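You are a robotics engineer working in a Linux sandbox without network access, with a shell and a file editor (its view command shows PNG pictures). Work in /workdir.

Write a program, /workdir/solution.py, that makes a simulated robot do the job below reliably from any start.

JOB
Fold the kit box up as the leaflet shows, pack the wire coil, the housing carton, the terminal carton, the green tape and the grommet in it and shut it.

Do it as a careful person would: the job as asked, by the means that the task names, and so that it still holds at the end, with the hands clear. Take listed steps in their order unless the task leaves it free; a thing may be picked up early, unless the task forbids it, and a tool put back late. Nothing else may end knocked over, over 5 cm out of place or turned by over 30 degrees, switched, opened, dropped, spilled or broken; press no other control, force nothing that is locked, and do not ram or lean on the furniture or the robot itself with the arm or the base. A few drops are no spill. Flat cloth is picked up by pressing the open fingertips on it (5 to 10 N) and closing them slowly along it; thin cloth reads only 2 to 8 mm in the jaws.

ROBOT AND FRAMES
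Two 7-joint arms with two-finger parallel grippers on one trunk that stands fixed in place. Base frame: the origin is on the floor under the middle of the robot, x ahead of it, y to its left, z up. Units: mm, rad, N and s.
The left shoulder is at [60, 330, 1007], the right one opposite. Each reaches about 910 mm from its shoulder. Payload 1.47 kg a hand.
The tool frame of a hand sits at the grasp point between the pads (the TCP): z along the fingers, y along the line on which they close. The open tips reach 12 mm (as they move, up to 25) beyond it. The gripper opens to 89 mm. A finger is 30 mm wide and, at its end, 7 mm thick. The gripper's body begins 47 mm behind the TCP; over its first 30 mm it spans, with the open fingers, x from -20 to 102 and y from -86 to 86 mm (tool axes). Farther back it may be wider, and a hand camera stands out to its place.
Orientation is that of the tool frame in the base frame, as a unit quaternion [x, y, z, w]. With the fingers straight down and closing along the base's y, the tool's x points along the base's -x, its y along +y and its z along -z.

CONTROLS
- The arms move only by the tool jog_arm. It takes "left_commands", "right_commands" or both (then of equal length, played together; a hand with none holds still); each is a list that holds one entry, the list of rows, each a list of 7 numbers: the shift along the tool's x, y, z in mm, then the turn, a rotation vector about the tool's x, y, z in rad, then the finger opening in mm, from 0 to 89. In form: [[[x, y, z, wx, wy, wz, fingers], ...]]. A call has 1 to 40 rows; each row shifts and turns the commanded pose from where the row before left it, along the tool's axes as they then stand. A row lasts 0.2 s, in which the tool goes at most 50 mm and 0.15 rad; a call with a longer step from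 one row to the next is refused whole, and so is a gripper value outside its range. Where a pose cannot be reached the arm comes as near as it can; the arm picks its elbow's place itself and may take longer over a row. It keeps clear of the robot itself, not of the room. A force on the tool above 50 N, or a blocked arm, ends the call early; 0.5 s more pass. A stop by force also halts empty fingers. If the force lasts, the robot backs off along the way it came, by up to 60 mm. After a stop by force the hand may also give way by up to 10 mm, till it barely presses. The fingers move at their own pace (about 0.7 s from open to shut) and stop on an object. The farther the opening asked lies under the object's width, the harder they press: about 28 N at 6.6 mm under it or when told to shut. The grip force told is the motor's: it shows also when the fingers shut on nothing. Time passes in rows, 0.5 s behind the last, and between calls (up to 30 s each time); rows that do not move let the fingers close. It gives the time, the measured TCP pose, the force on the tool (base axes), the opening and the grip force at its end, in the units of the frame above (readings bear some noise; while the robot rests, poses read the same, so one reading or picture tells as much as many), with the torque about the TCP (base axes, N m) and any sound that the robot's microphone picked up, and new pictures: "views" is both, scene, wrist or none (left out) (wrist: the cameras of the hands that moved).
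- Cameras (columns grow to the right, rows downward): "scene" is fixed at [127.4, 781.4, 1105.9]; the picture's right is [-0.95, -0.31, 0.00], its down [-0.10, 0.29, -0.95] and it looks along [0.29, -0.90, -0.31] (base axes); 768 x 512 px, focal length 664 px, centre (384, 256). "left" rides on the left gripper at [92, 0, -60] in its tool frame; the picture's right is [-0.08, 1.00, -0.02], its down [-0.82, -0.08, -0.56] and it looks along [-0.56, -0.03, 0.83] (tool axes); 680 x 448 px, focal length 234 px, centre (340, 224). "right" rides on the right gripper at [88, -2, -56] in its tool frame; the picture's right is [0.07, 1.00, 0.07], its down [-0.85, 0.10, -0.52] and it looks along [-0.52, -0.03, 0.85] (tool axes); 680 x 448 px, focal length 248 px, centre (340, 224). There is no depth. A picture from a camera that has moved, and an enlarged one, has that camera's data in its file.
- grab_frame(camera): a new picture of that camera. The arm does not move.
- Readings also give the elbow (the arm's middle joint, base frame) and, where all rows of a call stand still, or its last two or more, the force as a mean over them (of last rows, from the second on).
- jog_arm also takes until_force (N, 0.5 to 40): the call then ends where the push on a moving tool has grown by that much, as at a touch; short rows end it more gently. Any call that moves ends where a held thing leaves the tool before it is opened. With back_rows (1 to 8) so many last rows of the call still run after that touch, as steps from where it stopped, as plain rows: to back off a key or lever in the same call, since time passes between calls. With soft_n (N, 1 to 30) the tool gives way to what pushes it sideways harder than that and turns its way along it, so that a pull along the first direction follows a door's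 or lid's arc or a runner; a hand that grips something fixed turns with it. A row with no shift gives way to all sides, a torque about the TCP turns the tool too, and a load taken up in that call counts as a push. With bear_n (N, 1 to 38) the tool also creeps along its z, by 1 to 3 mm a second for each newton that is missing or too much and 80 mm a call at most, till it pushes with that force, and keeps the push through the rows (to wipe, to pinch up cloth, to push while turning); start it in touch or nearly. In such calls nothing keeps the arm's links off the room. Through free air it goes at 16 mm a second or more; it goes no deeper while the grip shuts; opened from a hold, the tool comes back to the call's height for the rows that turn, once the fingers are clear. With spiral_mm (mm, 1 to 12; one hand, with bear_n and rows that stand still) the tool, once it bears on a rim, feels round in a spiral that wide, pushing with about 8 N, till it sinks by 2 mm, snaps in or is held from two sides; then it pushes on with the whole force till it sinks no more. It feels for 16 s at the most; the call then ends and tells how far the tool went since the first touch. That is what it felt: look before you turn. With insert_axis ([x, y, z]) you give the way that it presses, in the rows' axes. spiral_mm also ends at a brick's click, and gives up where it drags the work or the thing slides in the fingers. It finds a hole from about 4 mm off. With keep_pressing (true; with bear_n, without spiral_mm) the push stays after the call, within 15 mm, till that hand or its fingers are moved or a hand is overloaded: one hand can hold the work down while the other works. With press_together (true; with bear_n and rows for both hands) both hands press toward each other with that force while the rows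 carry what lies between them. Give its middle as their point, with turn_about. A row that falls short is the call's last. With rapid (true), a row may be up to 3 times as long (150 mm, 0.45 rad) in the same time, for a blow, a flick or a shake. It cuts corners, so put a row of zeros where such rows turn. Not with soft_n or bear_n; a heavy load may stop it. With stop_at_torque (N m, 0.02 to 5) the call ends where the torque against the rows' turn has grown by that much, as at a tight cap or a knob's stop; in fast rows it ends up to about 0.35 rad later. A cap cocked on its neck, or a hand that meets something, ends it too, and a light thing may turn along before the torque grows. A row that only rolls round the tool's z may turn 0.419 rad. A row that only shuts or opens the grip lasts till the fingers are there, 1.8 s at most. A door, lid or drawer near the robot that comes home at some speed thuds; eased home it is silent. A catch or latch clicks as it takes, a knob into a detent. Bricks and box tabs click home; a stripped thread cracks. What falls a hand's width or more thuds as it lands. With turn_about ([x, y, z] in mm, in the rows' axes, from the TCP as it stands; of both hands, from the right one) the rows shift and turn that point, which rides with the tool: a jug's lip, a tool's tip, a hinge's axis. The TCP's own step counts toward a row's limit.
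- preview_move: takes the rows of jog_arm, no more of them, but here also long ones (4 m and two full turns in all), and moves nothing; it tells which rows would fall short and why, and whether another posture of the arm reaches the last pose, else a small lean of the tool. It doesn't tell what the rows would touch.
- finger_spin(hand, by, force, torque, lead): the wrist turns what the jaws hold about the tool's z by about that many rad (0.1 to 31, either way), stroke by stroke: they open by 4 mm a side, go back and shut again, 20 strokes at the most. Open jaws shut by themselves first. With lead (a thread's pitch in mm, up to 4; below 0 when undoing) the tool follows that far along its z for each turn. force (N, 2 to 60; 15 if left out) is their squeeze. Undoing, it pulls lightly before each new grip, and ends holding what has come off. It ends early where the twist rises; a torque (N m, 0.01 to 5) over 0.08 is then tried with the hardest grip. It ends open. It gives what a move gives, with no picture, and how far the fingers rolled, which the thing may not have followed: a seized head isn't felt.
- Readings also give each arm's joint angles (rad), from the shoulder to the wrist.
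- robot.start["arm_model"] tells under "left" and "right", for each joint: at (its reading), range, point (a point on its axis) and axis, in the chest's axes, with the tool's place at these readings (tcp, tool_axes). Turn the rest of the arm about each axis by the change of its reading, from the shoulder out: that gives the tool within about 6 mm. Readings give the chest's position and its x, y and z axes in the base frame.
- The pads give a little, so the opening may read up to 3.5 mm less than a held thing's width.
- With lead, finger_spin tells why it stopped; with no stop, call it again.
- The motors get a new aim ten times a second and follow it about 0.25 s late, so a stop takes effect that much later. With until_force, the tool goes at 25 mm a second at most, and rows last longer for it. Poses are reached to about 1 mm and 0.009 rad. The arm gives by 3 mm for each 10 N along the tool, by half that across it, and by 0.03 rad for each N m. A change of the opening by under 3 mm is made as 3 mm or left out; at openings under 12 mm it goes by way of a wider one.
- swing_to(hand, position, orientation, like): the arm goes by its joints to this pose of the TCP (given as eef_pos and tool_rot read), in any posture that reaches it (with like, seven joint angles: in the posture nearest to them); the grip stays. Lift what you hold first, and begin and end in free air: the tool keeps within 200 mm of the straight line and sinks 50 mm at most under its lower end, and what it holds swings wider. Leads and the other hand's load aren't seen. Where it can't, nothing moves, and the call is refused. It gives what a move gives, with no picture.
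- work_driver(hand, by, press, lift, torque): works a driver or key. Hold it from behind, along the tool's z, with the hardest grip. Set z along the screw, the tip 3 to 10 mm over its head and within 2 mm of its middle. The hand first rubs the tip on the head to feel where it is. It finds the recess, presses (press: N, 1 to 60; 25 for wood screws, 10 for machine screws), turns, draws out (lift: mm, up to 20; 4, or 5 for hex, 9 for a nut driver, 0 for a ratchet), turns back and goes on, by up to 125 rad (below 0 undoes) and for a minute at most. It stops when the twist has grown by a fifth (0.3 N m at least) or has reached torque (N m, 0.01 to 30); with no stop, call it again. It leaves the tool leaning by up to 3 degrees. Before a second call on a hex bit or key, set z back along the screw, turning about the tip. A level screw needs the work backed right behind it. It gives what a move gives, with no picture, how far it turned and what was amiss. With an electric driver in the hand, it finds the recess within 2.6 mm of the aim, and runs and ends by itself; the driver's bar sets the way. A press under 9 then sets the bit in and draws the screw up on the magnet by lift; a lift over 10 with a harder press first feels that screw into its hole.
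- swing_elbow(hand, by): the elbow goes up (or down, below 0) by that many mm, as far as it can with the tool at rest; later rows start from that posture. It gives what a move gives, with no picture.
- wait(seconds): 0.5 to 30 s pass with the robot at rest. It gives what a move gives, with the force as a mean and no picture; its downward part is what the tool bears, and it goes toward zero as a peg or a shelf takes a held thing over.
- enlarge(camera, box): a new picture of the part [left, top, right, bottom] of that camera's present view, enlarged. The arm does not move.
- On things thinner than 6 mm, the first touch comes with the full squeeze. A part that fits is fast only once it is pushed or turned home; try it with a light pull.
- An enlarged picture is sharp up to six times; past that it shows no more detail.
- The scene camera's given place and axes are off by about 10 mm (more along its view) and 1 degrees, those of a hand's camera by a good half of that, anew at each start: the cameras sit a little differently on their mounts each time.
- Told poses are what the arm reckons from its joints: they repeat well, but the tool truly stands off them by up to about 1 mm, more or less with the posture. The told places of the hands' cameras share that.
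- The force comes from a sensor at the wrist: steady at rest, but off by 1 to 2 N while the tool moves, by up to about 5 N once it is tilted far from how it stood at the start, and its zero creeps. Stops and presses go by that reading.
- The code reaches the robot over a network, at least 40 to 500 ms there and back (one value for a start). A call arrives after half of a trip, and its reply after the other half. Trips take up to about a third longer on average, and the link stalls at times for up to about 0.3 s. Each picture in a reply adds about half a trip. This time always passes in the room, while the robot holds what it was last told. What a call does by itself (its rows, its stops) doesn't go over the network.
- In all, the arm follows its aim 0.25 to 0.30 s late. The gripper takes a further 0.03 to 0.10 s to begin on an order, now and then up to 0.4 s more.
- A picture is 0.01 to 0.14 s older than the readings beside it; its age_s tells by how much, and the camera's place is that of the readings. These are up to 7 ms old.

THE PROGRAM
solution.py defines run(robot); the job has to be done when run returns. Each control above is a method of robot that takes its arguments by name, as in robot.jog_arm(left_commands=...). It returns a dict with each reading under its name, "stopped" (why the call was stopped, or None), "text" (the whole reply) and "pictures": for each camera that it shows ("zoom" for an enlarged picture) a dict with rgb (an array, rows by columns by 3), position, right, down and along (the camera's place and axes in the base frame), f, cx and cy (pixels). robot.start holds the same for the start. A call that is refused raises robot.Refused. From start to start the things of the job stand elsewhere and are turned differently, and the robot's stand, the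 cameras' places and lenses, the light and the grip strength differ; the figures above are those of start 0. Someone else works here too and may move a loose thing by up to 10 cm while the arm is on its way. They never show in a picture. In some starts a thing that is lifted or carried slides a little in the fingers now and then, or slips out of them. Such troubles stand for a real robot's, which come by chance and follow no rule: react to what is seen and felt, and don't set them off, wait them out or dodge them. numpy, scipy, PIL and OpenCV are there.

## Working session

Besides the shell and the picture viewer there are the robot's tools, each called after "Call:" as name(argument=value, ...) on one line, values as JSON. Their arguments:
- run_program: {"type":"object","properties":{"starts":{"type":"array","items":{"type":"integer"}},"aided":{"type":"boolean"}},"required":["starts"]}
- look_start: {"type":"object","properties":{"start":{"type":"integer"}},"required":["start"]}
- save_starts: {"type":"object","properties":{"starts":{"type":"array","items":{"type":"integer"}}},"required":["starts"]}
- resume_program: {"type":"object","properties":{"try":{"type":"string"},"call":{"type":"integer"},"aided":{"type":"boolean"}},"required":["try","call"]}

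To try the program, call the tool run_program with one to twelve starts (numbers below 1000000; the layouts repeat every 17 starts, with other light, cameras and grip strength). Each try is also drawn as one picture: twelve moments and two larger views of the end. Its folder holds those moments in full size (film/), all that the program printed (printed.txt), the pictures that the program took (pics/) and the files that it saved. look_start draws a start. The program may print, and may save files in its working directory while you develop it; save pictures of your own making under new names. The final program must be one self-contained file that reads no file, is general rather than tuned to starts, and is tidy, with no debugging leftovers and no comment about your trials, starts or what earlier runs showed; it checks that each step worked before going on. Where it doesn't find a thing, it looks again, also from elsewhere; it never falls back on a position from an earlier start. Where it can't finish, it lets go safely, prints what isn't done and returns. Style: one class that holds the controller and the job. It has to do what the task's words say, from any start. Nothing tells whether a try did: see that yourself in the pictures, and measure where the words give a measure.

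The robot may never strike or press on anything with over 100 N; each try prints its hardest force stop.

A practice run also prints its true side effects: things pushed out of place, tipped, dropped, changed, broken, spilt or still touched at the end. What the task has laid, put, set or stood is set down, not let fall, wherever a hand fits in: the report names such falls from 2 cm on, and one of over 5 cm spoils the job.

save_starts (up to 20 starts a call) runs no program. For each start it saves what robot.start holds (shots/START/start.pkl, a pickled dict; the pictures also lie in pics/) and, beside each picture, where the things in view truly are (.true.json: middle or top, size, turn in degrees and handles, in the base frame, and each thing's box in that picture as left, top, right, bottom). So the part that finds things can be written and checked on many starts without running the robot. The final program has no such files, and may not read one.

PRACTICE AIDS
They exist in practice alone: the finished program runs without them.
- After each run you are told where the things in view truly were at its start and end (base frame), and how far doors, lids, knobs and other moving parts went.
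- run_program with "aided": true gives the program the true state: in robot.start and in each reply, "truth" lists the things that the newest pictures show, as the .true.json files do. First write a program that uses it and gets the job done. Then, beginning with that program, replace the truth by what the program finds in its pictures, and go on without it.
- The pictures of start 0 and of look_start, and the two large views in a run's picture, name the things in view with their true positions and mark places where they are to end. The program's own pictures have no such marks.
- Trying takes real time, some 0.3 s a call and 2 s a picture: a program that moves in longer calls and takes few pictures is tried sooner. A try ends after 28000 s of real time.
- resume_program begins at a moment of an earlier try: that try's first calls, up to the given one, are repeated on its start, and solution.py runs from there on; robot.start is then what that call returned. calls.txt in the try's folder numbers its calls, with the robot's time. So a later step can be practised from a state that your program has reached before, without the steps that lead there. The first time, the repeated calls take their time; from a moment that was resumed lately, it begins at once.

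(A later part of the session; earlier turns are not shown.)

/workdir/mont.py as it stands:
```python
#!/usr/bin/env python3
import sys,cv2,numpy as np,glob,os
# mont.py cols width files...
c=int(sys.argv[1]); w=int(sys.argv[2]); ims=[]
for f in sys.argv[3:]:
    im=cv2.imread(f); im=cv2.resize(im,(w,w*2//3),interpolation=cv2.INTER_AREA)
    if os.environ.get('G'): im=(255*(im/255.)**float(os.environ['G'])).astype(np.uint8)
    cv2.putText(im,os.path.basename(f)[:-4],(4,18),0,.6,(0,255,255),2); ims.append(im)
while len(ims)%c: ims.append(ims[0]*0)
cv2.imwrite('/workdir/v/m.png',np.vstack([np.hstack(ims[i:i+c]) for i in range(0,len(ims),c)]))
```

Call:
run_program(starts=[1028,1035,1036,1038,1039,1040,1041,1042,1043,1044,1045,1054])

```text
start 1028: the program ran to its end; ended at 764 s after 346 calls; force stops 0; side effects: none; picture: runs/089_start1028/film.png
truly, at the start (base frame, mm): kit box middle [621.0, 25.0, 740.0], turned 50.0 degrees; wire coil middle [732.0, -230.0, 748.0]; kit box inside top [619.0, 26.0, 742.0], turned 50.0 degrees; housing carton middle [656.0, 462.0, 753.0], turned -53.0 degrees; terminal carton middle [494.0, 496.0, 752.0], turned 165.0 degrees; green tape middle [592.0, -418.0, 748.0], turned -101.0 degrees; grommet middle [584.0, -265.0, 753.0], turned -11.0 degrees; kit box lid middle [438.0, 180.0, 740.0], turned to -0.0 degrees (shut 90.0, open 0.0); kit box left lid wing middle [366.0, 100.0, 740.0], turned to 0.0 degrees (shut 90.0, open 0.0); kit box back wall middle [528.0, 104.0, 740.0], turned to -0.0 degrees (shut 90.0, open 0.0); kit box right lid wing middle [505.0, 263.0, 740.0], turned to 0.0 degrees (shut 90.0, open 0.0); kit box lid flap middle [353.0, 252.0, 740.0], turned to 0.0 degrees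 (shut 90.0, open 0.0); kit box left back ear middle [452.0, 14.0, 740.0], turned to 0.0 degrees (shut 90.0, open 0.0); kit box right back ear middle [604.0, 193.0, 740.0], turned to 0.0 degrees (shut 90.0, open 0.0); kit box left side middle [545.0, -65.0, 740.0], turned to 0.0 degrees (shut 90.0, open 0.0); kit box right side middle [697.0, 114.0, 740.0], turned to 0.0 degrees (shut 90.0, open 0.0)
truly, at the end (base frame, mm): kit box middle [543.0, 84.0, 740.0], turned 8.0 degrees; wire coil middle [583.0, 54.0, 751.0]; kit box inside top [543.0, 86.0, 742.0], turned 8.0 degrees; housing carton middle [581.0, 136.0, 756.0], turned -82.0 degrees; terminal carton middle [503.0, 31.0, 755.0], turned -172.0 degrees; green tape middle [504.0, 92.0, 751.0], turned -17.0 degrees; grommet middle [510.0, 144.0, 756.0], turned 83.0 degrees; kit box back wall middle [530.0, 181.0, 766.0], turned to 87.5 degrees (shut 90.0, open 0.0); kit box left back ear middle [468.0, 168.0, 766.0], turned to 89.4 degrees (shut 90.0, open 0.0); kit box right back ear middle [593.0, 185.0, 766.0], turned to 89.5 degrees (shut 90.0, open 0.0); kit box lid middle [542.0, 91.0, 792.0], turned to 92.1 degrees (shut 90.0, open 0.0); kit box left lid wing middle [456.0, 76.0, 772.0], turned to 88.0 degrees (shut 90.0, open 0.0); kit box left side middle [452.0, 72.0, 766.0], turned to 89.8 degrees (shut 90.0, open 0.0); kit box right lid wing middle [629.0, 100.0, 772.0], turned to 88.0 degrees (shut 90.0, open 0.0); spray bottle middle [862.0, 398.0, 874.0], turned -99.0 degrees; kit box right side middle [634.0, 97.0, 766.0], turned to 90.0 degrees (shut 90.0, open 0.0)
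truly, parts that move: kit box lid turns from 90 (shut) to 0 (open) degrees: -0 at the start, -1.7 to 92.1 on the way, 92.1 at the end; kit box left lid wing turns from 90 (shut) to 0 (open) degrees: 0 at the start, 0 to 147.8 on the way, 88 at the end; kit box back wall turns from 90 (shut) to 0 (open) degrees: -0 at the start, -0 to 87.5 on the way, 87.5 at the end; kit box right lid wing turns from 90 (shut) to 0 (open) degrees: 0 at the start, 0 to 147.8 on the way, 88 at the end; kit box lid flap turns from 90 (shut) to 0 (open) degrees: 0 at the start, -30 to 131.2 on the way, 87.6 at the end; kit box left back ear turns from 90 (shut) to 0 (open) degrees: 0 at the start, -35 to 152.9 on the way, 89.4 at the end; kit box right back ear turns from 90 (shut) to 0 (open) degrees: 0 at the start, -41.9 to 159.7 on the way, 89.5 at the end; kit box left side turns from 90 (shut) to 0 (open) degrees: 0 at the start, 0 to 148.4 on the way, 89.8 at the end

start 1035: the program ran to its end; ended at 713 s after 321 calls; force stops 0; side effects: none; picture: runs/089_start1035/film.png
truly, at the start (base frame, mm): kit box middle [511.0, -156.0, 747.0], turned -6.0 degrees; wire coil middle [481.0, -417.0, 754.0]; kit box inside top [511.0, -154.0, 748.0], turned -6.0 degrees; housing carton middle [499.0, 319.0, 761.0], turned -54.0 degrees; terminal carton middle [474.0, -532.0, 759.0], turned 135.0 degrees; green tape middle [725.0, -414.0, 755.0], turned 110.0 degrees; grommet middle [379.0, 48.0, 759.0], turned -92.0 degrees; kit box inner wall middle [492.0, -334.0, 747.0], turned to 0.0 degrees (shut 90.0, open 0.0); kit box wall top middle [495.0, -306.0, 747.0], turned to -0.0 degrees (shut 90.0, open 0.0); kit box front wall middle [498.0, -277.0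, 747.0], turned to -0.0 degrees (shut 90.0, open 0.0); kit box right front ear middle [615.0, -290.0, 747.0], turned to -0.0 degrees (shut 90.0, open 0.0); kit box left back ear middle [408.0, -22.0, 747.0], turned to 0.0 degrees (shut 90.0, open 0.0); kit box back wall middle [524.0, -34.0, 747.0], turned to -0.0 degrees (shut 90.0, open 0.0); kit box left lid wing middle [430.0, 97.0, 747.0], turned to 0.0 degrees (shut 90.0, open 0.0); kit box left front ear middle [382.0, -265.0, 747.0], turned to -0.0 degrees (shut 90.0, open 0.0); kit box lid middle [536.0, 82.0, 747.0], turned to 0.0 degrees (shut 90.0, open 0.0)
truly, at the end (base frame, mm): kit box middle [473.0, -117.0, 747.0], turned 3.0 degrees; kit box inside top [473.0, -115.0, 748.0], turned 3.0 degrees; grommet middle [448.0, -54.0, 762.0], turned 176.0 degrees; kit box wall top middle [478.0, -210.0, 798.0], turned to 90.7 degrees (shut 90.0, open 0.0); kit box front wall middle [478.0, -214.0, 773.0], turned to 89.4 degrees (shut 90.0, open 0.0); kit box inner wall middle [477.0, -206.0, 773.0], turned to 88.5 degrees (shut 90.0, open 0.0); kit box lid flap middle [477.0, -203.0, 770.0], turned to 87.8 degrees (shut 90.0, open 0.0); kit box lid middle [473.0, -112.0, 795.0], turned to 92.3 degrees (shut 90.0, open 0.0); kit box left lid wing middle [386.0, -119.0, 775.0], turned to 88.5 degrees (shut 90.0, open 0.0); kit box left side middle [382.0, -121.0, 773.0], turned to 90.5 degrees (shut 90.0, open 0.0); kit box right lid wing middle [561.0, -110.0, 775.0], turned to 88.1 degrees (shut 90.0, open 0.0); kit box right side middle [565.0, -112.0, 773.0], turned to 89.5 degrees (shut 90.0, open 0.0)
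truly, parts that move: kit box inner wall turns from 90 (shut) to 0 (open) degrees: 0 at the start, 0 to 109 on the way, 88.5 at the end; kit box wall top turns from 90 (shut) to 0 (open) degrees: -0 at the start, -0 to 97.5 on the way, 90.7 at the end; kit box front wall turns from 90 (shut) to 0 (open) degrees: -0 at the start, -0 to 90.5 on the way, 89.4 at the end; kit box right front ear turns from 90 (shut) to 0 (open) degrees: -0 at the start, -32.1 to 151 on the way, 89.6 at the end; kit box left back ear turns from 90 (shut) to 0 (open) degrees: 0 at the start, -47.2 to 153.8 on the way, 89.6 at the end; kit box back wall turns from 90 (shut) to 0 (open) degrees: -0 at the start, -0.1 to 89.7 on the way, 89.7 at the end; kit box left lid wing turns from 90 (shut) to 0 (open) degrees: 0 at the start, 0 to 148.8 on the way, 88.5 at the end; kit box left front ear turns from 90 (shut) to 0 (open) degrees: -0 at the start, -47.3 to 152.6 on the way, 89.6 at the end

start 1036: the program ran to its end; ended at 724 s after 335 calls; force stops 0; side effects: none; picture: runs/089_start1036/film.png
truly, at the start (base frame, mm): kit box middle [611.0, 30.0, 743.0], turned -7.0 degrees; wire coil middle [495.0, -407.0, 749.0]; kit box inside top [612.0, 31.0, 744.0], turned -7.0 degrees; housing carton middle [528.0, -312.0, 756.0], turned -113.0 degrees; terminal carton middle [632.0, 476.0, 755.0], turned -125.0 degrees; green tape middle [662.0, -335.0, 750.0], turned 132.0 degrees; grommet middle [477.0, 353.0, 755.0], turned -82.0 degrees; kit box left back ear middle [511.0, 166.0, 743.0], turned to 0.0 degrees (shut 90.0, open 0.0); kit box left lid wing middle [536.0, 284.0, 743.0], turned to 0.0 degrees (shut 90.0, open 0.0); kit box left side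 middle [495.0, 45.0, 743.0], turned to 0.0 degrees (shut 90.0, open 0.0); kit box back wall middle [627.0, 151.0, 743.0], turned to -0.0 degrees (shut 90.0, open 0.0); kit box lid middle [642.0, 267.0, 743.0], turned to 0.0 degrees (shut 90.0, open 0.0); kit box left front ear middle [479.0, -77.0, 743.0], turned to -0.0 degrees (shut 90.0, open 0.0); kit box lid flap middle [657.0, 379.0, 743.0], turned to 0.0 degrees (shut 90.0, open 0.0); kit box inner wall middle [588.0, -148.0, 743.0], turned to 0.0 degrees (shut 90.0, open 0.0); kit box wall top middle [592.0, -120.0, 743.0], turned to -0.0 degrees (shut 90.0, open 0.0)
truly, at the end (base frame, mm): kit box inside top [546.0, -114.0, 744.0], turned -5.0 degrees; grommet middle [529.0, -48.0, 758.0], turned -171.0 degrees; kit box wall top middle [538.0, -209.0, 794.0], turned to 90.3 degrees (shut 90.0, open 0.0); kit box front wall middle [537.0, -212.0, 768.0], turned to 89.4 degrees (shut 90.0, open 0.0); kit box inner wall middle [538.0, -205.0, 769.0], turned to 88.9 degrees (shut 90.0, open 0.0); kit box lid flap middle [538.0, -201.0, 766.0], turned to 87.4 degrees (shut 90.0, open 0.0); kit box lid middle [546.0, -110.0, 790.0], turned to 92.7 degrees (shut 90.0, open 0.0); kit box left side middle [454.0, -108.0, 768.0], turned to 90.0 degrees (shut 90.0, open 0.0); kit box left lid wing middle [458.0, -105.0, 770.0], turned to 88.0 degrees (shut 90.0, open 0.0); kit box right lid wing middle [633.0, -120.0, 770.0], turned to 88.4 degrees (shut 90.0, open 0.0); kit box right side middle [637.0, -123.0, 768.0], turned to 90.1 degrees (shut 90.0, open 0.0); spray bottle middle [854.0, -458.0, 876.0], turned -1.0 degrees
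truly, parts that move: kit box left back ear turns from 90 (shut) to 0 (open) degrees: 0 at the start, -36 to 152.8 on the way, 89.6 at the end; kit box left lid wing turns from 90 (shut) to 0 (open) degrees: 0 at the start, 0 to 146.7 on the way, 88 at the end; kit box left side turns from 90 (shut) to 0 (open) degrees: 0 at the start, 0 to 148.6 on the way, 90 at the end; kit box back wall turns from 90 (shut) to 0 (open) degrees: -0 at the start, -0 to 89.4 on the way, 89.4 at the end; kit box lid turns from 90 (shut) to 0 (open) degrees: 0 at the start, -1.6 to 92.7 on the way, 92.7 at the end; kit box left front ear turns from 90 (shut) to 0 (open) degrees: -0 at the start, -36 to 152.5 on the way, 89.6 at the end; kit box lid flap turns from 90 (shut) to 0 (open) degrees: 0 at the start, -29 to 131.9 on the way, 87.4 at the end; kit box inner wall turns from 90 (shut) to 0 (open) degrees: 0 at the start, 0 to 109.4 on the way, 88.9 at the end

start 1038: the program ran to its end; ended at 707 s after 309 calls; force stops 0; side effects: none; picture: runs/089_start1038/film.png
truly, at the start (base frame, mm): kit box middle [516.0, -93.0, 744.0], turned 45.0 degrees; wire coil middle [699.0, -403.0, 751.0]; kit box inside top [515.0, -92.0, 746.0], turned 45.0 degrees; housing carton middle [433.0, -319.0, 758.0], turned 107.0 degrees; terminal carton middle [460.0, 356.0, 756.0], turned -65.0 degrees; green tape middle [466.0, -395.0, 752.0], turned -146.0 degrees; grommet middle [595.0, 370.0, 755.0], turned -174.0 degrees; kit box right back ear middle [514.0, 76.0, 744.0], turned to 0.0 degrees (shut 90.0, open 0.0); kit box right lid wing middle [422.0, 155.0, 744.0], turned to 0.0 degrees (shut 90.0, open 0.0); kit box back wall middle [430.0, -6.0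, 744.0], turned to -0.0 degrees (shut 90.0, open 0.0); kit box left front ear middle [518.0, -263.0, 744.0], turned to -0.0 degrees (shut 90.0, open 0.0); kit box lid middle [348.0, 77.0, 744.0], turned to -0.0 degrees (shut 90.0, open 0.0); kit box right side middle [600.0, -11.0, 744.0], turned to 0.0 degrees (shut 90.0, open 0.0); kit box left side middle [433.0, -175.0, 744.0], turned to 0.0 degrees (shut 90.0, open 0.0); kit box front wall middle [602.0, -181.0, 744.0], turned to -0.0 degrees (shut 90.0, open 0.0); kit box wall top middle [622.0, -201.0, 744.0], turned to -0.0 degrees (shut 90.0, open 0.0)
truly, at the end (base frame, mm): kit box middle [505.0, -92.0, 744.0], turned 9.0 degrees; kit box inside top [505.0, -91.0, 746.0], turned 9.0 degrees; grommet middle [472.0, -30.0, 758.0], turned 108.0 degrees; kit box wall top middle [520.0, -185.0, 795.0], turned to 89.9 degrees (shut 90.0, open 0.0); kit box front wall middle [520.0, -188.0, 770.0], turned to 89.4 degrees (shut 90.0, open 0.0); kit box inner wall middle [519.0, -181.0, 770.0], turned to 89.3 degrees (shut 90.0, open 0.0); kit box lid flap middle [518.0, -178.0, 768.0], turned to 88.4 degrees (shut 90.0, open 0.0); kit box lid middle [504.0, -88.0, 792.0], turned to 91.8 degrees (shut 90.0, open 0.0); kit box left lid wing middle [418.0, -104.0, 772.0], turned to 88.3 degrees (shut 90.0, open 0.0); kit box left side middle [415.0, -107.0, 770.0], turned to 90.4 degrees (shut 90.0, open 0.0); kit box right lid wing middle [591.0, -77.0, 772.0], turned to 88.3 degrees (shut 90.0, open 0.0); kit box right side middle [596.0, -78.0, 770.0], turned to 89.4 degrees (shut 90.0, open 0.0); spray bottle middle [861.0, 345.0, 878.0], turned 104.0 degrees
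truly, parts that move: kit box right back ear turns from 90 (shut) to 0 (open) degrees: 0 at the start, -27.9 to 156.5 on the way, 89.7 at the end; kit box right lid wing turns from 90 (shut) to 0 (open) degrees: 0 at the start, 0 to 148.4 on the way, 88.3 at the end; kit box back wall turns from 90 (shut) to 0 (open) degrees: -0 at the start, -0 to 90.2 on the way, 90.2 at the end; kit box left front ear turns from 90 (shut) to 0 (open) degrees: -0 at the start, -46.7 to 152.3 on the way, 89.6 at the end; kit box lid turns from 90 (shut) to 0 (open) degrees: -0 at the start, -1.6 to 91.8 on the way, 91.8 at the end; kit box right side turns from 90 (shut) to 0 (open) degrees: 0 at the start, 0 to 146.8 on the way, 89.4 at the end; kit box left side turns from 90 (shut) to 0 (open) degrees: 0 at the start, 0 to 151.3 on the way, 90.4 at the end; kit box front wall turns from 90 (shut) to 0 (open) degrees: -0 at the start, -0 to 90.5 on the way, 89.4 at the end

start 1039: the program ran to its end; ended at 733 s after 320 calls; force stops 0; side effects: none; picture: runs/089_start1039/film.png
truly, at the start (base frame, mm): kit box middle [533.0, -202.0, 735.0], turned -17.0 degrees; wire coil middle [719.0, -567.0, 742.0]; kit box inside top [533.0, -201.0, 737.0], turned -17.0 degrees; housing carton middle [651.0, 191.0, 749.0], turned 66.0 degrees; terminal carton middle [534.0, -542.0, 747.0], turned 20.0 degrees; green tape middle [436.0, -467.0, 743.0], turned 23.0 degrees; grommet middle [432.0, 13.0, 748.0], turned -151.0 degrees; kit box left back ear middle [456.0, -52.0, 735.0], turned to 0.0 degrees (shut 90.0, open 0.0); kit box inner wall middle [481.0, -374.0, 735.0], turned to 0.0 degrees (shut 90.0, open 0.0); kit box wall top middle [489.0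, -347.0, 735.0], turned to -0.0 degrees (shut 90.0, open 0.0); kit box back wall middle [568.0, -85.0, 735.0], turned to -0.0 degrees (shut 90.0, open 0.0); kit box left side middle [420.0, -168.0, 735.0], turned to 0.0 degrees (shut 90.0, open 0.0); kit box left lid wing middle [500.0, 61.0, 735.0], turned to 0.0 degrees (shut 90.0, open 0.0); kit box front wall middle [497.0, -319.0, 735.0], turned to -0.0 degrees (shut 90.0, open 0.0); kit box lid middle [602.0, 27.0, 735.0], turned to 0.0 degrees (shut 90.0, open 0.0); kit box right front ear middle [609.0, -353.0, 735.0], turned to -0.0 degrees (shut 90.0, open 0.0)
truly, at the end (base frame, mm): kit box middle [505.0, -104.0, 735.0], turned -4.0 degrees; kit box inside top [505.0, -102.0, 737.0], turned -4.0 degrees; housing carton middle [552.0, -59.0, 752.0], turned -94.0 degrees; terminal carton middle [457.0, -148.0, 750.0], turned -5.0 degrees; green tape middle [467.0, -90.0, 746.0], turned 105.0 degrees; grommet middle [487.0, -37.0, 751.0], turned 121.0 degrees; kit box wall top middle [497.0, -197.0, 786.0], turned to 87.7 degrees (shut 90.0, open 0.0); kit box front wall middle [497.0, -200.0, 761.0], turned to 89.4 degrees (shut 90.0, open 0.0); kit box inner wall middle [498.0, -193.0, 761.0], turned to 91.5 degrees (shut 90.0, open 0.0); kit box lid flap middle [498.0, -189.0, 759.0], turned to 87.6 degrees (shut 90.0, open 0.0); kit box lid middle [505.0, -98.0, 783.0], turned to 92.6 degrees (shut 90.0, open 0.0); kit box left lid wing middle [417.0, -94.0, 763.0], turned to 88.1 degrees (shut 90.0, open 0.0); kit box left side middle [413.0, -97.0, 761.0], turned to 90.1 degrees (shut 90.0, open 0.0); kit box right lid wing middle [592.0, -108.0, 763.0], turned to 88.4 degrees (shut 90.0, open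 0.0); kit box right side middle [596.0, -111.0, 761.0], turned to 89.8 degrees (shut 90.0, open 0.0)
truly, parts that move: kit box left back ear turns from 90 (shut) to 0 (open) degrees: 0 at the start, -37 to 154.2 on the way, 89.6 at the end; kit box inner wall turns from 90 (shut) to 0 (open) degrees: 0 at the start, 0 to 109.3 on the way, 91.5 at the end; kit box wall top turns from 90 (shut) to 0 (open) degrees: -0 at the start, -0 to 91.8 on the way, 87.7 at the end; kit box back wall turns from 90 (shut) to 0 (open) degrees: -0 at the start, -0 to 89.5 on the way, 89.5 at the end; kit box left side turns from 90 (shut) to 0 (open) degrees: 0 at the start, 0 to 148.8 on the way, 90.1 at the end; kit box left lid wing turns from 90 (shut) to 0 (open) degrees: 0 at the start, 0 to 148.1 on the way, 88.1 at the end; kit box front wall turns from 90 (shut) to 0 (open) degrees: -0 at the start, -0 to 90.5 on the way, 89.4 at the end; kit box lid turns from 90 (shut) to 0 (open) degrees: 0 at the start, -1.9 to 92.6 on the way, 92.6 at the end

start 1040: the program ran to its end; ended at 825 s after 385 calls; force stops 0; side effects: none; picture: runs/089_start1040/film.png
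truly, at the start (base frame, mm): kit box middle [632.0, -16.0, 739.0], turned 14.0 degrees; wire coil middle [782.0, -339.0, 746.0]; kit box inside top [632.0, -14.0, 741.0], turned 14.0 degrees; housing carton middle [647.0, 395.0, 754.0], turned -138.0 degrees; terminal carton middle [592.0, -336.0, 751.0], turned -95.0 degrees; green tape middle [503.0, -273.0, 747.0], turned -140.0 degrees; grommet middle [424.0, 349.0, 750.0], turned 51.0 degrees; kit box left lid wing middle [470.0, 194.0, 739.0], turned to 0.0 degrees (shut 90.0, open 0.0); kit box left back ear middle [489.0, 75.0, 739.0], turned to 0.0 degrees (shut 90.0, open 0.0); kit box lid middle [575.0, 217.0, 739.0], turned to 0.0 degrees (shut 90.0, open 0.0); kit box back wall middle [603.0, 103.0, 739.0], turned to -0.0 degrees (shut 90.0, open 0.0); kit box left front ear middle [548.0, -163.0, 739.0], turned to -0.0 degrees (shut 90.0, open 0.0); kit box left side middle [518.0, -44.0, 739.0], turned to 0.0 degrees (shut 90.0, open 0.0); kit box lid flap middle [548.0, 326.0, 739.0], turned to 0.0 degrees (shut 90.0, open 0.0); kit box right lid wing middle [678.0, 246.0, 739.0], turned to 0.0 degrees (shut 90.0, open 0.0); kit box inner wall middle [675.0, -190.0, 739.0], turned to 0.0 degrees (shut 90.0, open 0.0)
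truly, at the end (base frame, mm): kit box middle [533.0, 43.0, 739.0], turned 10.0 degrees; wire coil middle [574.0, 13.0, 749.0]; kit box inside top [532.0, 45.0, 741.0], turned 10.0 degrees; housing carton middle [568.0, 97.0, 757.0], turned 101.0 degrees; terminal carton middle [501.0, -12.0, 754.0], turned -170.0 degrees; green tape middle [492.0, 47.0, 750.0], turned -75.0 degrees; grommet middle [498.0, 103.0, 753.0], turned 16.0 degrees; kit box back wall middle [515.0, 140.0, 765.0], turned to 87.5 degrees (shut 90.0, open 0.0); kit box right back ear middle [578.0, 147.0, 765.0], turned to 89.4 degrees (shut 90.0, open 0.0); kit box left back ear middle [454.0, 124.0, 765.0], turned to 89.5 degrees (shut 90.0, open 0.0); kit box lid middle [531.0, 50.0, 791.0], turned to 92.2 degrees (shut 90.0, open 0.0); kit box wall top middle [549.0, -49.0, 790.0], turned to 87.8 degrees (shut 90.0, open 0.0); kit box left front ear middle [488.0, -60.0, 765.0], turned to 89.6 degrees (shut 90.0, open 0.0)
truly, parts that move: kit box left lid wing turns from 90 (shut) to 0 (open) degrees: 0 at the start, 0 to 148 on the way, 88.1 at the end; kit box left back ear turns from 90 (shut) to 0 (open) degrees: 0 at the start, -37.4 to 154.6 on the way, 89.5 at the end; kit box lid turns from 90 (shut) to 0 (open) degrees: 0 at the start, -1.9 to 92.2 on the way, 92.2 at the end; kit box back wall turns from 90 (shut) to 0 (open) degrees: -0 at the start, -0 to 87.5 on the way, 87.5 at the end; kit box left front ear turns from 90 (shut) to 0 (open) degrees: -0 at the start, -37.4 to 152.9 on the way, 89.6 at the end; kit box left side turns from 90 (shut) to 0 (open) degrees: 0 at the start, 0 to 148.9 on the way, 90.1 at the end; kit box lid flap turns from 90 (shut) to 0 (open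) degrees: 0 at the start, -30.4 to 131.6 on the way, 87.4 at the end; kit box right lid wing turns from 90 (shut) to 0 (open) degrees: 0 at the start, 0 to 148.2 on the way, 88.2 at the end

start 1041: the program ran to its end; ended at 760 s after 310 calls; force stops 0; side effects: none; picture: runs/089_start1041/film.png
truly, at the start (base frame, mm): kit box middle [556.0, -80.0, 750.0], turned 23.0 degrees; wire coil middle [608.0, -414.0, 757.0]; kit box inside top [555.0, -78.0, 751.0], turned 23.0 degrees; housing carton middle [492.0, -360.0, 764.0], turned -99.0 degrees; terminal carton middle [645.0, 347.0, 760.0], turned 113.0 degrees; green tape middle [809.0, -270.0, 758.0], turned 142.0 degrees; grommet middle [517.0, 314.0, 762.0], turned 78.0 degrees; kit box lid middle [464.0, 141.0, 750.0], turned to 0.0 degrees (shut 90.0, open 0.0); kit box lid flap middle [420.0, 245.0, 750.0], turned to 0.0 degrees (shut 90.0, open 0.0); kit box left lid wing middle [364.0, 103.0, 750.0], turned to 0.0 degrees (shut 90.0, open 0.0); kit box right lid wing middle [561.0, 185.0, 750.0], turned to 0.0 degrees (shut 90.0, open 0.0); kit box back wall middle [509.0, 33.0, 750.0], turned to -0.0 degrees (shut 90.0, open 0.0); kit box left side middle [448.0, -125.0, 750.0], turned to 0.0 degrees (shut 90.0, open 0.0); kit box left front ear middle [495.0, -238.0, 750.0], turned to -0.0 degrees (shut 90.0, open 0.0); kit box left back ear middle [401.0, -13.0, 750.0], turned to 0.0 degrees (shut 90.0, open 0.0); kit box right back ear middle [617.0, 78.0, 750.0], turned to 0.0 degrees (shut 90.0, open 0.0)
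truly, at the end (base frame, mm): kit box middle [514.0, -62.0, 750.0], turned 1.0 degrees; wire coil middle [550.0, -99.0, 760.0]; kit box inside top [514.0, -60.0, 751.0], turned 1.0 degrees; housing carton middle [556.0, -14.0, 767.0], turned -90.0 degrees; terminal carton middle [468.0, -109.0, 763.0], turned -180.0 degrees; green tape middle [475.0, -50.0, 761.0], turned -155.0 degrees; grommet middle [492.0, 3.0, 765.0], turned -13.0 degrees; kit box wall top middle [515.0, -155.0, 801.0], turned to 88.8 degrees (shut 90.0, open 0.0); kit box front wall middle [515.0, -159.0, 775.0], turned to 89.4 degrees (shut 90.0, open 0.0); kit box left front ear middle [453.0, -156.0, 775.0], turned to 89.6 degrees (shut 90.0, open 0.0); kit box lid flap middle [515.0, -147.0, 779.0], turned to 87.2 degrees (shut 90.0, open 0.0); kit box inner wall middle [515.0, -151.0, 776.0], turned to 90.4 degrees (shut 90.0, open 0.0); kit box lid middle [514.0, -55.0, 801.0], turned to 92.5 degrees (shut 90.0, open 0.0); spray bottle middle [850.0, 417.0, 883.0], turned -38.0 degrees; kit box left lid wing middle [426.0, -59.0, 780.0], turned to 88.1 degrees (shut 90.0, open 0.0); kit box left side middle [423.0, -63.0, 775.0], turned to 90.1 degrees (shut 90.0, open 0.0)
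truly, parts that move: kit box lid turns from 90 (shut) to 0 (open) degrees: 0 at the start, -1.7 to 92.5 on the way, 92.5 at the end; kit box lid flap turns from 90 (shut) to 0 (open) degrees: 0 at the start, -30.4 to 132.1 on the way, 87.2 at the end; kit box left lid wing turns from 90 (shut) to 0 (open) degrees: 0 at the start, -0.2 to 148.1 on the way, 88.1 at the end; kit box right lid wing turns from 90 (shut) to 0 (open) degrees: 0 at the start, 0 to 148 on the way, 88.1 at the end; kit box back wall turns from 90 (shut) to 0 (open) degrees: -0 at the start, -0 to 87.5 on the way, 87.5 at the end; kit box left side turns from 90 (shut) to 0 (open) degrees: 0 at the start, 0 to 149.1 on the way, 90.1 at the end; kit box left front ear turns from 90 (shut) to 0 (open) degrees: -0 at the start, -38.2 to 154 on the way, 89.6 at the end; kit box left back ear turns from 90 (shut) to 0 (open) degrees: 0 at the start, -38.1 to 155.1 on the way, 89.5 at the end

start 1042: the program ran to its end; ended at 698 s after 294 calls; force stops 0; side effects: none; picture: runs/089_start1042/film.png
truly, at the start (base frame, mm): kit box middle [552.0, -131.0, 741.0], turned 1.0 degrees; wire coil middle [787.0, -381.0, 749.0]; kit box inside top [552.0, -130.0, 743.0], turned 1.0 degrees; housing carton middle [712.0, 313.0, 755.0], turned -57.0 degrees; terminal carton middle [438.0, -343.0, 753.0], turned 130.0 degrees; green tape middle [542.0, -540.0, 750.0], turned 53.0 degrees; grommet middle [448.0, 308.0, 752.0], turned 115.0 degrees; kit box inner wall middle [555.0, -311.0, 741.0], turned to 0.0 degrees (shut 90.0, open 0.0); kit box wall top middle [554.0, -282.0, 741.0], turned to -0.0 degrees (shut 90.0, open 0.0); kit box front wall middle [554.0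, -254.0, 741.0], turned to -0.0 degrees (shut 90.0, open 0.0); kit box left front ear middle [437.0, -256.0, 741.0], turned to -0.0 degrees (shut 90.0, open 0.0); kit box left lid wing middle [440.0, 109.0, 741.0], turned to 0.0 degrees (shut 90.0, open 0.0); kit box left back ear middle [433.0, -12.0, 741.0], turned to 0.0 degrees (shut 90.0, open 0.0); kit box right front ear middle [671.0, -252.0, 741.0], turned to -0.0 degrees (shut 90.0, open 0.0); kit box lid middle [548.0, 108.0, 741.0], turned to 0.0 degrees (shut 90.0, open 0.0); kit box back wall middle [550.0, -9.0, 741.0], turned to -0.0 degrees (shut 90.0, open 0.0)
truly, at the end (base frame, mm): kit box middle [488.0, -124.0, 741.0], turned 6.0 degrees; kit box inside top [488.0, -122.0, 743.0], turned 6.0 degrees; grommet middle [457.0, -60.0, 755.0], turned 51.0 degrees; kit box wall top middle [498.0, -217.0, 792.0], turned to 90.4 degrees (shut 90.0, open 0.0); kit box front wall middle [498.0, -220.0, 767.0], turned to 89.4 degrees (shut 90.0, open 0.0); kit box inner wall middle [497.0, -213.0, 767.0], turned to 88.8 degrees (shut 90.0, open 0.0); kit box lid flap middle [497.0, -209.0, 765.0], turned to 88.0 degrees (shut 90.0, open 0.0); kit box lid middle [487.0, -118.0, 789.0], turned to 92.2 degrees (shut 90.0, open 0.0); kit box left lid wing middle [400.0, -130.0, 769.0], turned to 88.0 degrees (shut 90.0, open 0.0); kit box left side middle [397.0, -133.0, 767.0], turned to 90.0 degrees (shut 90.0, open 0.0); kit box right lid wing middle [575.0, -112.0, 769.0], turned to 88.2 degrees (shut 90.0, open 0.0); kit box right side middle [579.0, -114.0, 767.0], turned to 89.8 degrees (shut 90.0, open 0.0)
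truly, parts that move: kit box inner wall turns from 90 (shut) to 0 (open) degrees: 0 at the start, 0 to 109.1 on the way, 88.8 at the end; kit box wall top turns from 90 (shut) to 0 (open) degrees: -0 at the start, -0 to 93 on the way, 90.4 at the end; kit box front wall turns from 90 (shut) to 0 (open) degrees: -0 at the start, -0 to 90.5 on the way, 89.4 at the end; kit box left front ear turns from 90 (shut) to 0 (open) degrees: -0 at the start, -47.2 to 153.2 on the way, 89.6 at the end; kit box left lid wing turns from 90 (shut) to 0 (open) degrees: 0 at the start, 0 to 147.5 on the way, 88 at the end; kit box left back ear turns from 90 (shut) to 0 (open) degrees: 0 at the start, -47.1 to 155.7 on the way, 89.6 at the end; kit box right front ear turns from 90 (shut) to 0 (open) degrees: -0 at the start, -34.4 to 151 on the way, 89.6 at the end; kit box lid turns from 90 (shut) to 0 (open) degrees: 0 at the start, -1.7 to 92.2 on the way, 92.2 at the end

start 1043: the program ran to its end; ended at 631 s after 281 calls; force stops 0; side effects: none; picture: runs/089_start1043/film.png
truly, at the start (base frame, mm): kit box middle [480.0, -121.0, 743.0], turned -10.0 degrees; wire coil middle [689.0, -198.0, 750.0]; kit box inside top [480.0, -120.0, 744.0], turned -10.0 degrees; housing carton middle [555.0, 378.0, 756.0], turned 58.0 degrees; terminal carton middle [589.0, -448.0, 755.0], turned 42.0 degrees; green tape middle [369.0, -362.0, 750.0], turned 28.0 degrees; grommet middle [632.0, 497.0, 754.0], turned 156.0 degrees; kit box wall top middle [453.0, -270.0, 743.0], turned to -0.0 degrees (shut 90.0, open 0.0); kit box front wall middle [458.0, -242.0, 743.0], turned to -0.0 degrees (shut 90.0, open 0.0); kit box inner wall middle [448.0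, -298.0, 743.0], turned to 0.0 degrees (shut 90.0, open 0.0); kit box right front ear middle [573.0, -263.0, 743.0], turned to -0.0 degrees (shut 90.0, open 0.0); kit box left front ear middle [343.0, -221.0, 743.0], turned to -0.0 degrees (shut 90.0, open 0.0); kit box right side middle [595.0, -142.0, 743.0], turned to 0.0 degrees (shut 90.0, open 0.0); kit box left side middle [364.0, -100.0, 743.0], turned to 0.0 degrees (shut 90.0, open 0.0); kit box left lid wing middle [418.0, 137.0, 743.0], turned to 0.0 degrees (shut 90.0, open 0.0); kit box left back ear middle [386.0, 19.0, 743.0], turned to 0.0 degrees (shut 90.0, open 0.0)
truly, at the end (base frame, mm): kit box middle [464.0, -101.0, 743.0], turned 0.0 degrees; grommet middle [441.0, -37.0, 757.0], turned 51.0 degrees; kit box wall top middle [464.0, -194.0, 794.0], turned to 90.5 degrees (shut 90.0, open 0.0); kit box front wall middle [464.0, -198.0, 768.0], turned to 89.4 degrees (shut 90.0, open 0.0); kit box lid flap middle [464.0, -186.0, 775.0], turned to 87.6 degrees (shut 90.0, open 0.0); kit box lid middle [464.0, -94.0, 795.0], turned to 92.0 degrees (shut 90.0, open 0.0); kit box right lid wing middle [551.0, -97.0, 775.0], turned to 88.2 degrees (shut 90.0, open 0.0); kit box right side middle [555.0, -101.0, 768.0], turned to 90.2 degrees (shut 90.0, open 0.0); kit box left lid wing middle [376.0, -97.0, 775.0], turned to 88.1 degrees (shut 90.0, open 0.0); kit box left side middle [372.0, -101.0, 768.0], turned to 90.2 degrees (shut 90.0, open 0.0)
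truly, parts that move: kit box wall top turns from 90 (shut) to 0 (open) degrees: -0 at the start, -0 to 97.1 on the way, 90.5 at the end; kit box front wall turns from 90 (shut) to 0 (open) degrees: -0 at the start, -0 to 90.5 on the way, 89.4 at the end; kit box inner wall turns from 90 (shut) to 0 (open) degrees: 0 at the start, 0 to 108.9 on the way, 88.7 at the end; kit box right front ear turns from 90 (shut) to 0 (open) degrees: -0 at the start, -43.5 to 152.1 on the way, 89.6 at the end; kit box left front ear turns from 90 (shut) to 0 (open) degrees: -0 at the start, -31.9 to 151.9 on the way, 89.6 at the end; kit box right side turns from 90 (shut) to 0 (open) degrees: 0 at the start, 0 to 150.5 on the way, 90.2 at the end; kit box left side turns from 90 (shut) to 0 (open) degrees: 0 at the start, 0 to 147.7 on the way, 90.2 at the end; kit box left lid wing turns from 90 (shut) to 0 (open) degrees: 0 at the start, -0.3 to 148.1 on the way, 88.1 at the end

start 1044: the program ran to its end; ended at 787 s after 311 calls; force stops 0; side effects: none; picture: runs/089_start1044/film.png
truly, at the start (base frame, mm): kit box middle [580.0, -76.0, 734.0], turned 3.0 degrees; wire coil middle [751.0, -288.0, 741.0]; kit box inside top [580.0, -75.0, 736.0], turned 3.0 degrees; housing carton middle [676.0, 358.0, 748.0], turned -13.0 degrees; terminal carton middle [443.0, -284.0, 746.0], turned 124.0 degrees; green tape middle [461.0, -438.0, 743.0], turned -103.0 degrees; grommet middle [830.0, 240.0, 747.0], turned -85.0 degrees; kit box left front ear middle [470.0, -206.0, 734.0], turned to -0.0 degrees (shut 90.0, open 0.0); kit box inner wall middle [590.0, -256.0, 734.0], turned to 0.0 degrees (shut 90.0, open 0.0); kit box wall top middle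 [589.0, -227.0, 734.0], turned to -0.0 degrees (shut 90.0, open 0.0); kit box front wall middle [587.0, -198.0, 734.0], turned to -0.0 degrees (shut 90.0, open 0.0); kit box left side middle [463.0, -83.0, 734.0], turned to 0.0 degrees (shut 90.0, open 0.0); kit box right front ear middle [704.0, -192.0, 734.0], turned to -0.0 degrees (shut 90.0, open 0.0); kit box left back ear middle [456.0, 38.0, 734.0], turned to 0.0 degrees (shut 90.0, open 0.0); kit box left lid wing middle [459.0, 160.0, 734.0], turned to 0.0 degrees (shut 90.0, open 0.0); kit box right side middle [697.0, -69.0, 734.0], turned to 0.0 degrees (shut 90.0, open 0.0)
truly, at the end (base frame, mm): kit box middle [528.0, -74.0, 734.0], turned -5.0 degrees; wire coil middle [560.0, -114.0, 744.0]; kit box inside top [528.0, -72.0, 736.0], turned -5.0 degrees; housing carton middle [575.0, -30.0, 751.0], turned -95.0 degrees; terminal carton middle [481.0, -117.0, 749.0], turned 175.0 degrees; green tape middle [490.0, -61.0, 746.0], turned -30.0 degrees; grommet middle [510.0, -8.0, 750.0], turned 180.0 degrees; kit box wall top middle [521.0, -167.0, 785.0], turned to 89.9 degrees (shut 90.0, open 0.0); kit box front wall middle [520.0, -170.0, 760.0], turned to 89.4 degrees (shut 90.0, open 0.0); kit box lid flap middle [521.0, -159.0, 764.0], turned to 87.1 degrees (shut 90.0, open 0.0); kit box inner wall middle [521.0, -163.0, 760.0], turned to 89.3 degrees (shut 90.0, open 0.0); kit box lid middle [529.0, -67.0, 785.0], turned to 92.6 degrees (shut 90.0, open 0.0); kit box left lid wing middle [441.0, -63.0, 765.0], turned to 88.1 degrees (shut 90.0, open 0.0); kit box left side middle [437.0, -67.0, 760.0], turned to 90.0 degrees (shut 90.0, open 0.0); kit box right lid wing middle [616.0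, -77.0, 765.0], turned to 88.3 degrees (shut 90.0, open 0.0); kit box right side middle [620.0, -81.0, 760.0], turned to 89.8 degrees (shut 90.0, open 0.0)
truly, parts that move: kit box left front ear turns from 90 (shut) to 0 (open) degrees: -0 at the start, -32.1 to 152.3 on the way, 89.6 at the end; kit box inner wall turns from 90 (shut) to 0 (open) degrees: 0 at the start, 0 to 109.3 on the way, 89.3 at the end; kit box wall top turns from 90 (shut) to 0 (open) degrees: -0 at the start, -0 to 97.3 on the way, 89.9 at the end; kit box front wall turns from 90 (shut) to 0 (open) degrees: -0 at the start, -0 to 90.5 on the way, 89.4 at the end; kit box left side turns from 90 (shut) to 0 (open) degrees: 0 at the start, 0 to 147.7 on the way, 90 at the end; kit box right front ear turns from 90 (shut) to 0 (open) degrees: -0 at the start, -31.3 to 152.1 on the way, 89.6 at the end; kit box left back ear turns from 90 (shut) to 0 (open) degrees: 0 at the start, -32 to 154.9 on the way, 89.5 at the end; kit box left lid wing turns from 90 (shut) to 0 (open) degrees: 0 at the start, 0 to 148 on the way, 88.1 at the end

start 1045: the program ran to its end; ended at 860 s after 332 calls; force stops 0; side effects: none; picture: runs/089_start1045/film.png
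truly, at the start (base frame, mm): kit box middle [621.0, 25.0, 740.0], turned 50.0 degrees; wire coil middle [732.0, -230.0, 748.0]; kit box inside top [619.0, 26.0, 742.0], turned 50.0 degrees; housing carton middle [656.0, 462.0, 753.0], turned -53.0 degrees; terminal carton middle [494.0, 496.0, 752.0], turned 165.0 degrees; green tape middle [592.0, -418.0, 748.0], turned -101.0 degrees; grommet middle [584.0, -265.0, 753.0], turned -11.0 degrees; kit box right lid wing middle [505.0, 263.0, 740.0], turned to 0.0 degrees (shut 90.0, open 0.0); kit box lid middle [438.0, 180.0, 740.0], turned to -0.0 degrees (shut 90.0, open 0.0); kit box lid flap middle [353.0, 252.0, 740.0], turned to 0.0 degrees (shut 90.0, open 0.0); kit box right back ear middle [604.0, 193.0, 740.0], turned to 0.0 degrees (shut 90.0, open 0.0); kit box back wall middle [528.0, 104.0, 740.0], turned to -0.0 degrees (shut 90.0, open 0.0); kit box left lid wing middle [366.0, 100.0, 740.0], turned to 0.0 degrees (shut 90.0, open 0.0); kit box left back ear middle [452.0, 14.0, 740.0], turned to 0.0 degrees (shut 90.0, open 0.0); kit box left side middle [545.0, -65.0, 740.0], turned to 0.0 degrees (shut 90.0, open 0.0); kit box right side middle [697.0, 114.0, 740.0], turned to 0.0 degrees (shut 90.0, open 0.0)
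truly, at the end (base frame, mm): kit box middle [550.0, 110.0, 740.0], turned 12.0 degrees; wire coil middle [594.0, 83.0, 751.0]; kit box inside top [550.0, 111.0, 742.0], turned 12.0 degrees; housing carton middle [584.0, 166.0, 756.0], turned 103.0 degrees; terminal carton middle [516.0, 54.0, 755.0], turned -167.0 degrees; green tape middle [510.0, 112.0, 751.0], turned -59.0 degrees; grommet middle [514.0, 166.0, 756.0], turned 89.0 degrees; kit box back wall middle [529.0, 205.0, 766.0], turned to 87.5 degrees (shut 90.0, open 0.0); kit box left back ear middle [468.0, 187.0, 766.0], turned to 89.5 degrees (shut 90.0, open 0.0); kit box right back ear middle [591.0, 214.0, 766.0], turned to 89.5 degrees (shut 90.0, open 0.0); kit box lid middle [548.0, 117.0, 792.0], turned to 92.3 degrees (shut 90.0, open 0.0); kit box left lid wing middle [464.0, 94.0, 772.0], turned to 88.3 degrees (shut 90.0, open 0.0); kit box right lid wing middle [635.0, 132.0, 772.0], turned to 88.0 degrees (shut 90.0, open 0.0); kit box left side middle [461.0, 90.0, 766.0], turned to 90.3 degrees (shut 90.0, open 0.0); kit box right side middle [639.0, 129.0, 766.0], turned to 90.3 degrees (shut 90.0, open 0.0); spray bottle middle [862.0, 398.0, 874.0], turned -99.0 degrees
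truly, parts that move: kit box right lid wing turns from 90 (shut) to 0 (open) degrees: 0 at the start, 0 to 147.5 on the way, 88 at the end; kit box lid turns from 90 (shut) to 0 (open) degrees: -0 at the start, -1.5 to 92.3 on the way, 92.3 at the end; kit box lid flap turns from 90 (shut) to 0 (open) degrees: 0 at the start, -31.4 to 131.8 on the way, 87.4 at the end; kit box right back ear turns from 90 (shut) to 0 (open) degrees: 0 at the start, -40.4 to 154.9 on the way, 89.5 at the end; kit box back wall turns from 90 (shut) to 0 (open) degrees: -0 at the start, -0.1 to 87.5 on the way, 87.5 at the end; kit box left lid wing turns from 90 (shut) to 0 (open) degrees: 0 at the start, -0.1 to 148.2 on the way, 88.3 at the end; kit box left back ear turns from 90 (shut) to 0 (open) degrees: 0 at the start, -34.8 to 154.1 on the way, 89.5 at the end; kit box left side turns from 90 (shut) to 0 (open) degrees: 0 at the start, 0 to 148.3 on the way, 90.3 at the end

start 1054: the program ran to its end; ended at 803 s after 325 calls; force stops 0; side effects: none; picture: runs/089_start1054/film.png
truly, at the start (base frame, mm): kit box middle [412.0, -158.0, 746.0], turned 0.0 degrees; wire coil middle [481.0, -420.0, 752.0]; kit box inside top [412.0, -156.0, 747.0], turned 0.0 degrees; housing carton middle [346.0, 311.0, 759.0], turned 56.0 degrees; terminal carton middle [435.0, -504.0, 758.0], turned -115.0 degrees; green tape middle [451.0, 292.0, 754.0], turned 120.0 degrees; grommet middle [533.0, -551.0, 757.0], turned 47.0 degrees; kit box back wall middle [413.0, -36.0, 746.0], turned to -0.0 degrees (shut 90.0, open 0.0); kit box right back ear middle [530.0, -37.0, 746.0], turned to 0.0 degrees (shut 90.0, open 0.0); kit box lid middle [413.0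, 81.0, 746.0], turned to 0.0 degrees (shut 90.0, open 0.0); kit box right lid wing middle [520.0, 84.0, 746.0], turned to 0.0 degrees (shut 90.0, open 0.0); kit box inner wall middle [411.0, -337.0, 746.0], turned to 0.0 degrees (shut 90.0, open 0.0); kit box wall top middle [411.0, -309.0, 746.0], turned to -0.0 degrees (shut 90.0, open 0.0); kit box front wall middle [411.0, -280.0, 746.0], turned to -0.0 degrees (shut 90.0, open 0.0); kit box left front ear middle [294.0, -280.0, 746.0], turned to -0.0 degrees (shut 90.0, open 0.0); kit box right side middle [529.0, -158.0, 746.0], turned to 0.0 degrees (shut 90.0, open 0.0)
truly, at the end (base frame, mm): kit box middle [437.0, -132.0, 746.0], turned -8.0 degrees; housing carton middle [487.0, -92.0, 762.0], turned -97.0 degrees; green tape middle [401.0, -116.0, 757.0], turned 87.0 degrees; kit box wall top middle [425.0, -225.0, 797.0], turned to 90.3 degrees (shut 90.0, open 0.0); kit box front wall middle [425.0, -228.0, 771.0], turned to 89.4 degrees (shut 90.0, open 0.0); kit box lid flap middle [426.0, -217.0, 776.0], turned to 87.3 degrees (shut 90.0, open 0.0); kit box inner wall middle [426.0, -221.0, 772.0], turned to 88.9 degrees (shut 90.0, open 0.0); kit box lid middle [438.0, -125.0, 797.0], turned to 92.4 degrees (shut 90.0, open 0.0); kit box right lid wing middle [525.0, -140.0, 777.0], turned to 88.5 degrees (shut 90.0, open 0.0); kit box right side middle [528.0, -144.0, 771.0], turned to 89.5 degrees (shut 90.0, open 0.0); box leaflet middle [780.0, -213.0, 877.0], turned -95.0 degrees; kit box left lid wing middle [351.0, -117.0, 777.0], turned to 88.3 degrees (shut 90.0, open 0.0); kit box left side middle [347.0, -120.0, 771.0], turned to 89.7 degrees (shut 90.0, open 0.0)
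truly, parts that move: kit box back wall turns from 90 (shut) to 0 (open) degrees: -0 at the start, -0.2 to 87.5 on the way, 87.5 at the end; kit box right back ear turns from 90 (shut) to 0 (open) degrees: 0 at the start, -35.2 to 157.3 on the way, 89.1 at the end; kit box lid turns from 90 (shut) to 0 (open) degrees: 0 at the start, -1.6 to 92.4 on the way, 92.4 at the end; kit box right lid wing turns from 90 (shut) to 0 (open) degrees: 0 at the start, -0.4 to 148.5 on the way, 88.5 at the end; kit box inner wall turns from 90 (shut) to 0 (open) degrees: 0 at the start, 0 to 109 on the way, 88.9 at the end; kit box wall top turns from 90 (shut) to 0 (open) degrees: -0 at the start, -0 to 97.2 on the way, 90.3 at the end; kit box front wall turns from 90 (shut) to 0 (open) degrees: -0 at the start, -0 to 90.5 on the way, 89.4 at the end; kit box left front ear turns from 90 (shut) to 0 (open) degrees: -0 at the start, -31.6 to 151.7 on the way, 89.6 at the end
```

```bash
cd /workdir && ls -d runs/089_* && python3 mont.py 4 330 $(for d in runs/089_*; do ls $d/pics/*.png | tail -1; done) && wc -l solution.py
```

```text
runs/089_start1028
runs/089_start1035
runs/089_start1036
runs/089_start1038
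runs/089_start1039
runs/089_start1040
runs/089_start1041
runs/089_start1042
runs/089_start1043
runs/089_start1044
runs/089_start1045
runs/089_start1054
1419 solution.py
```

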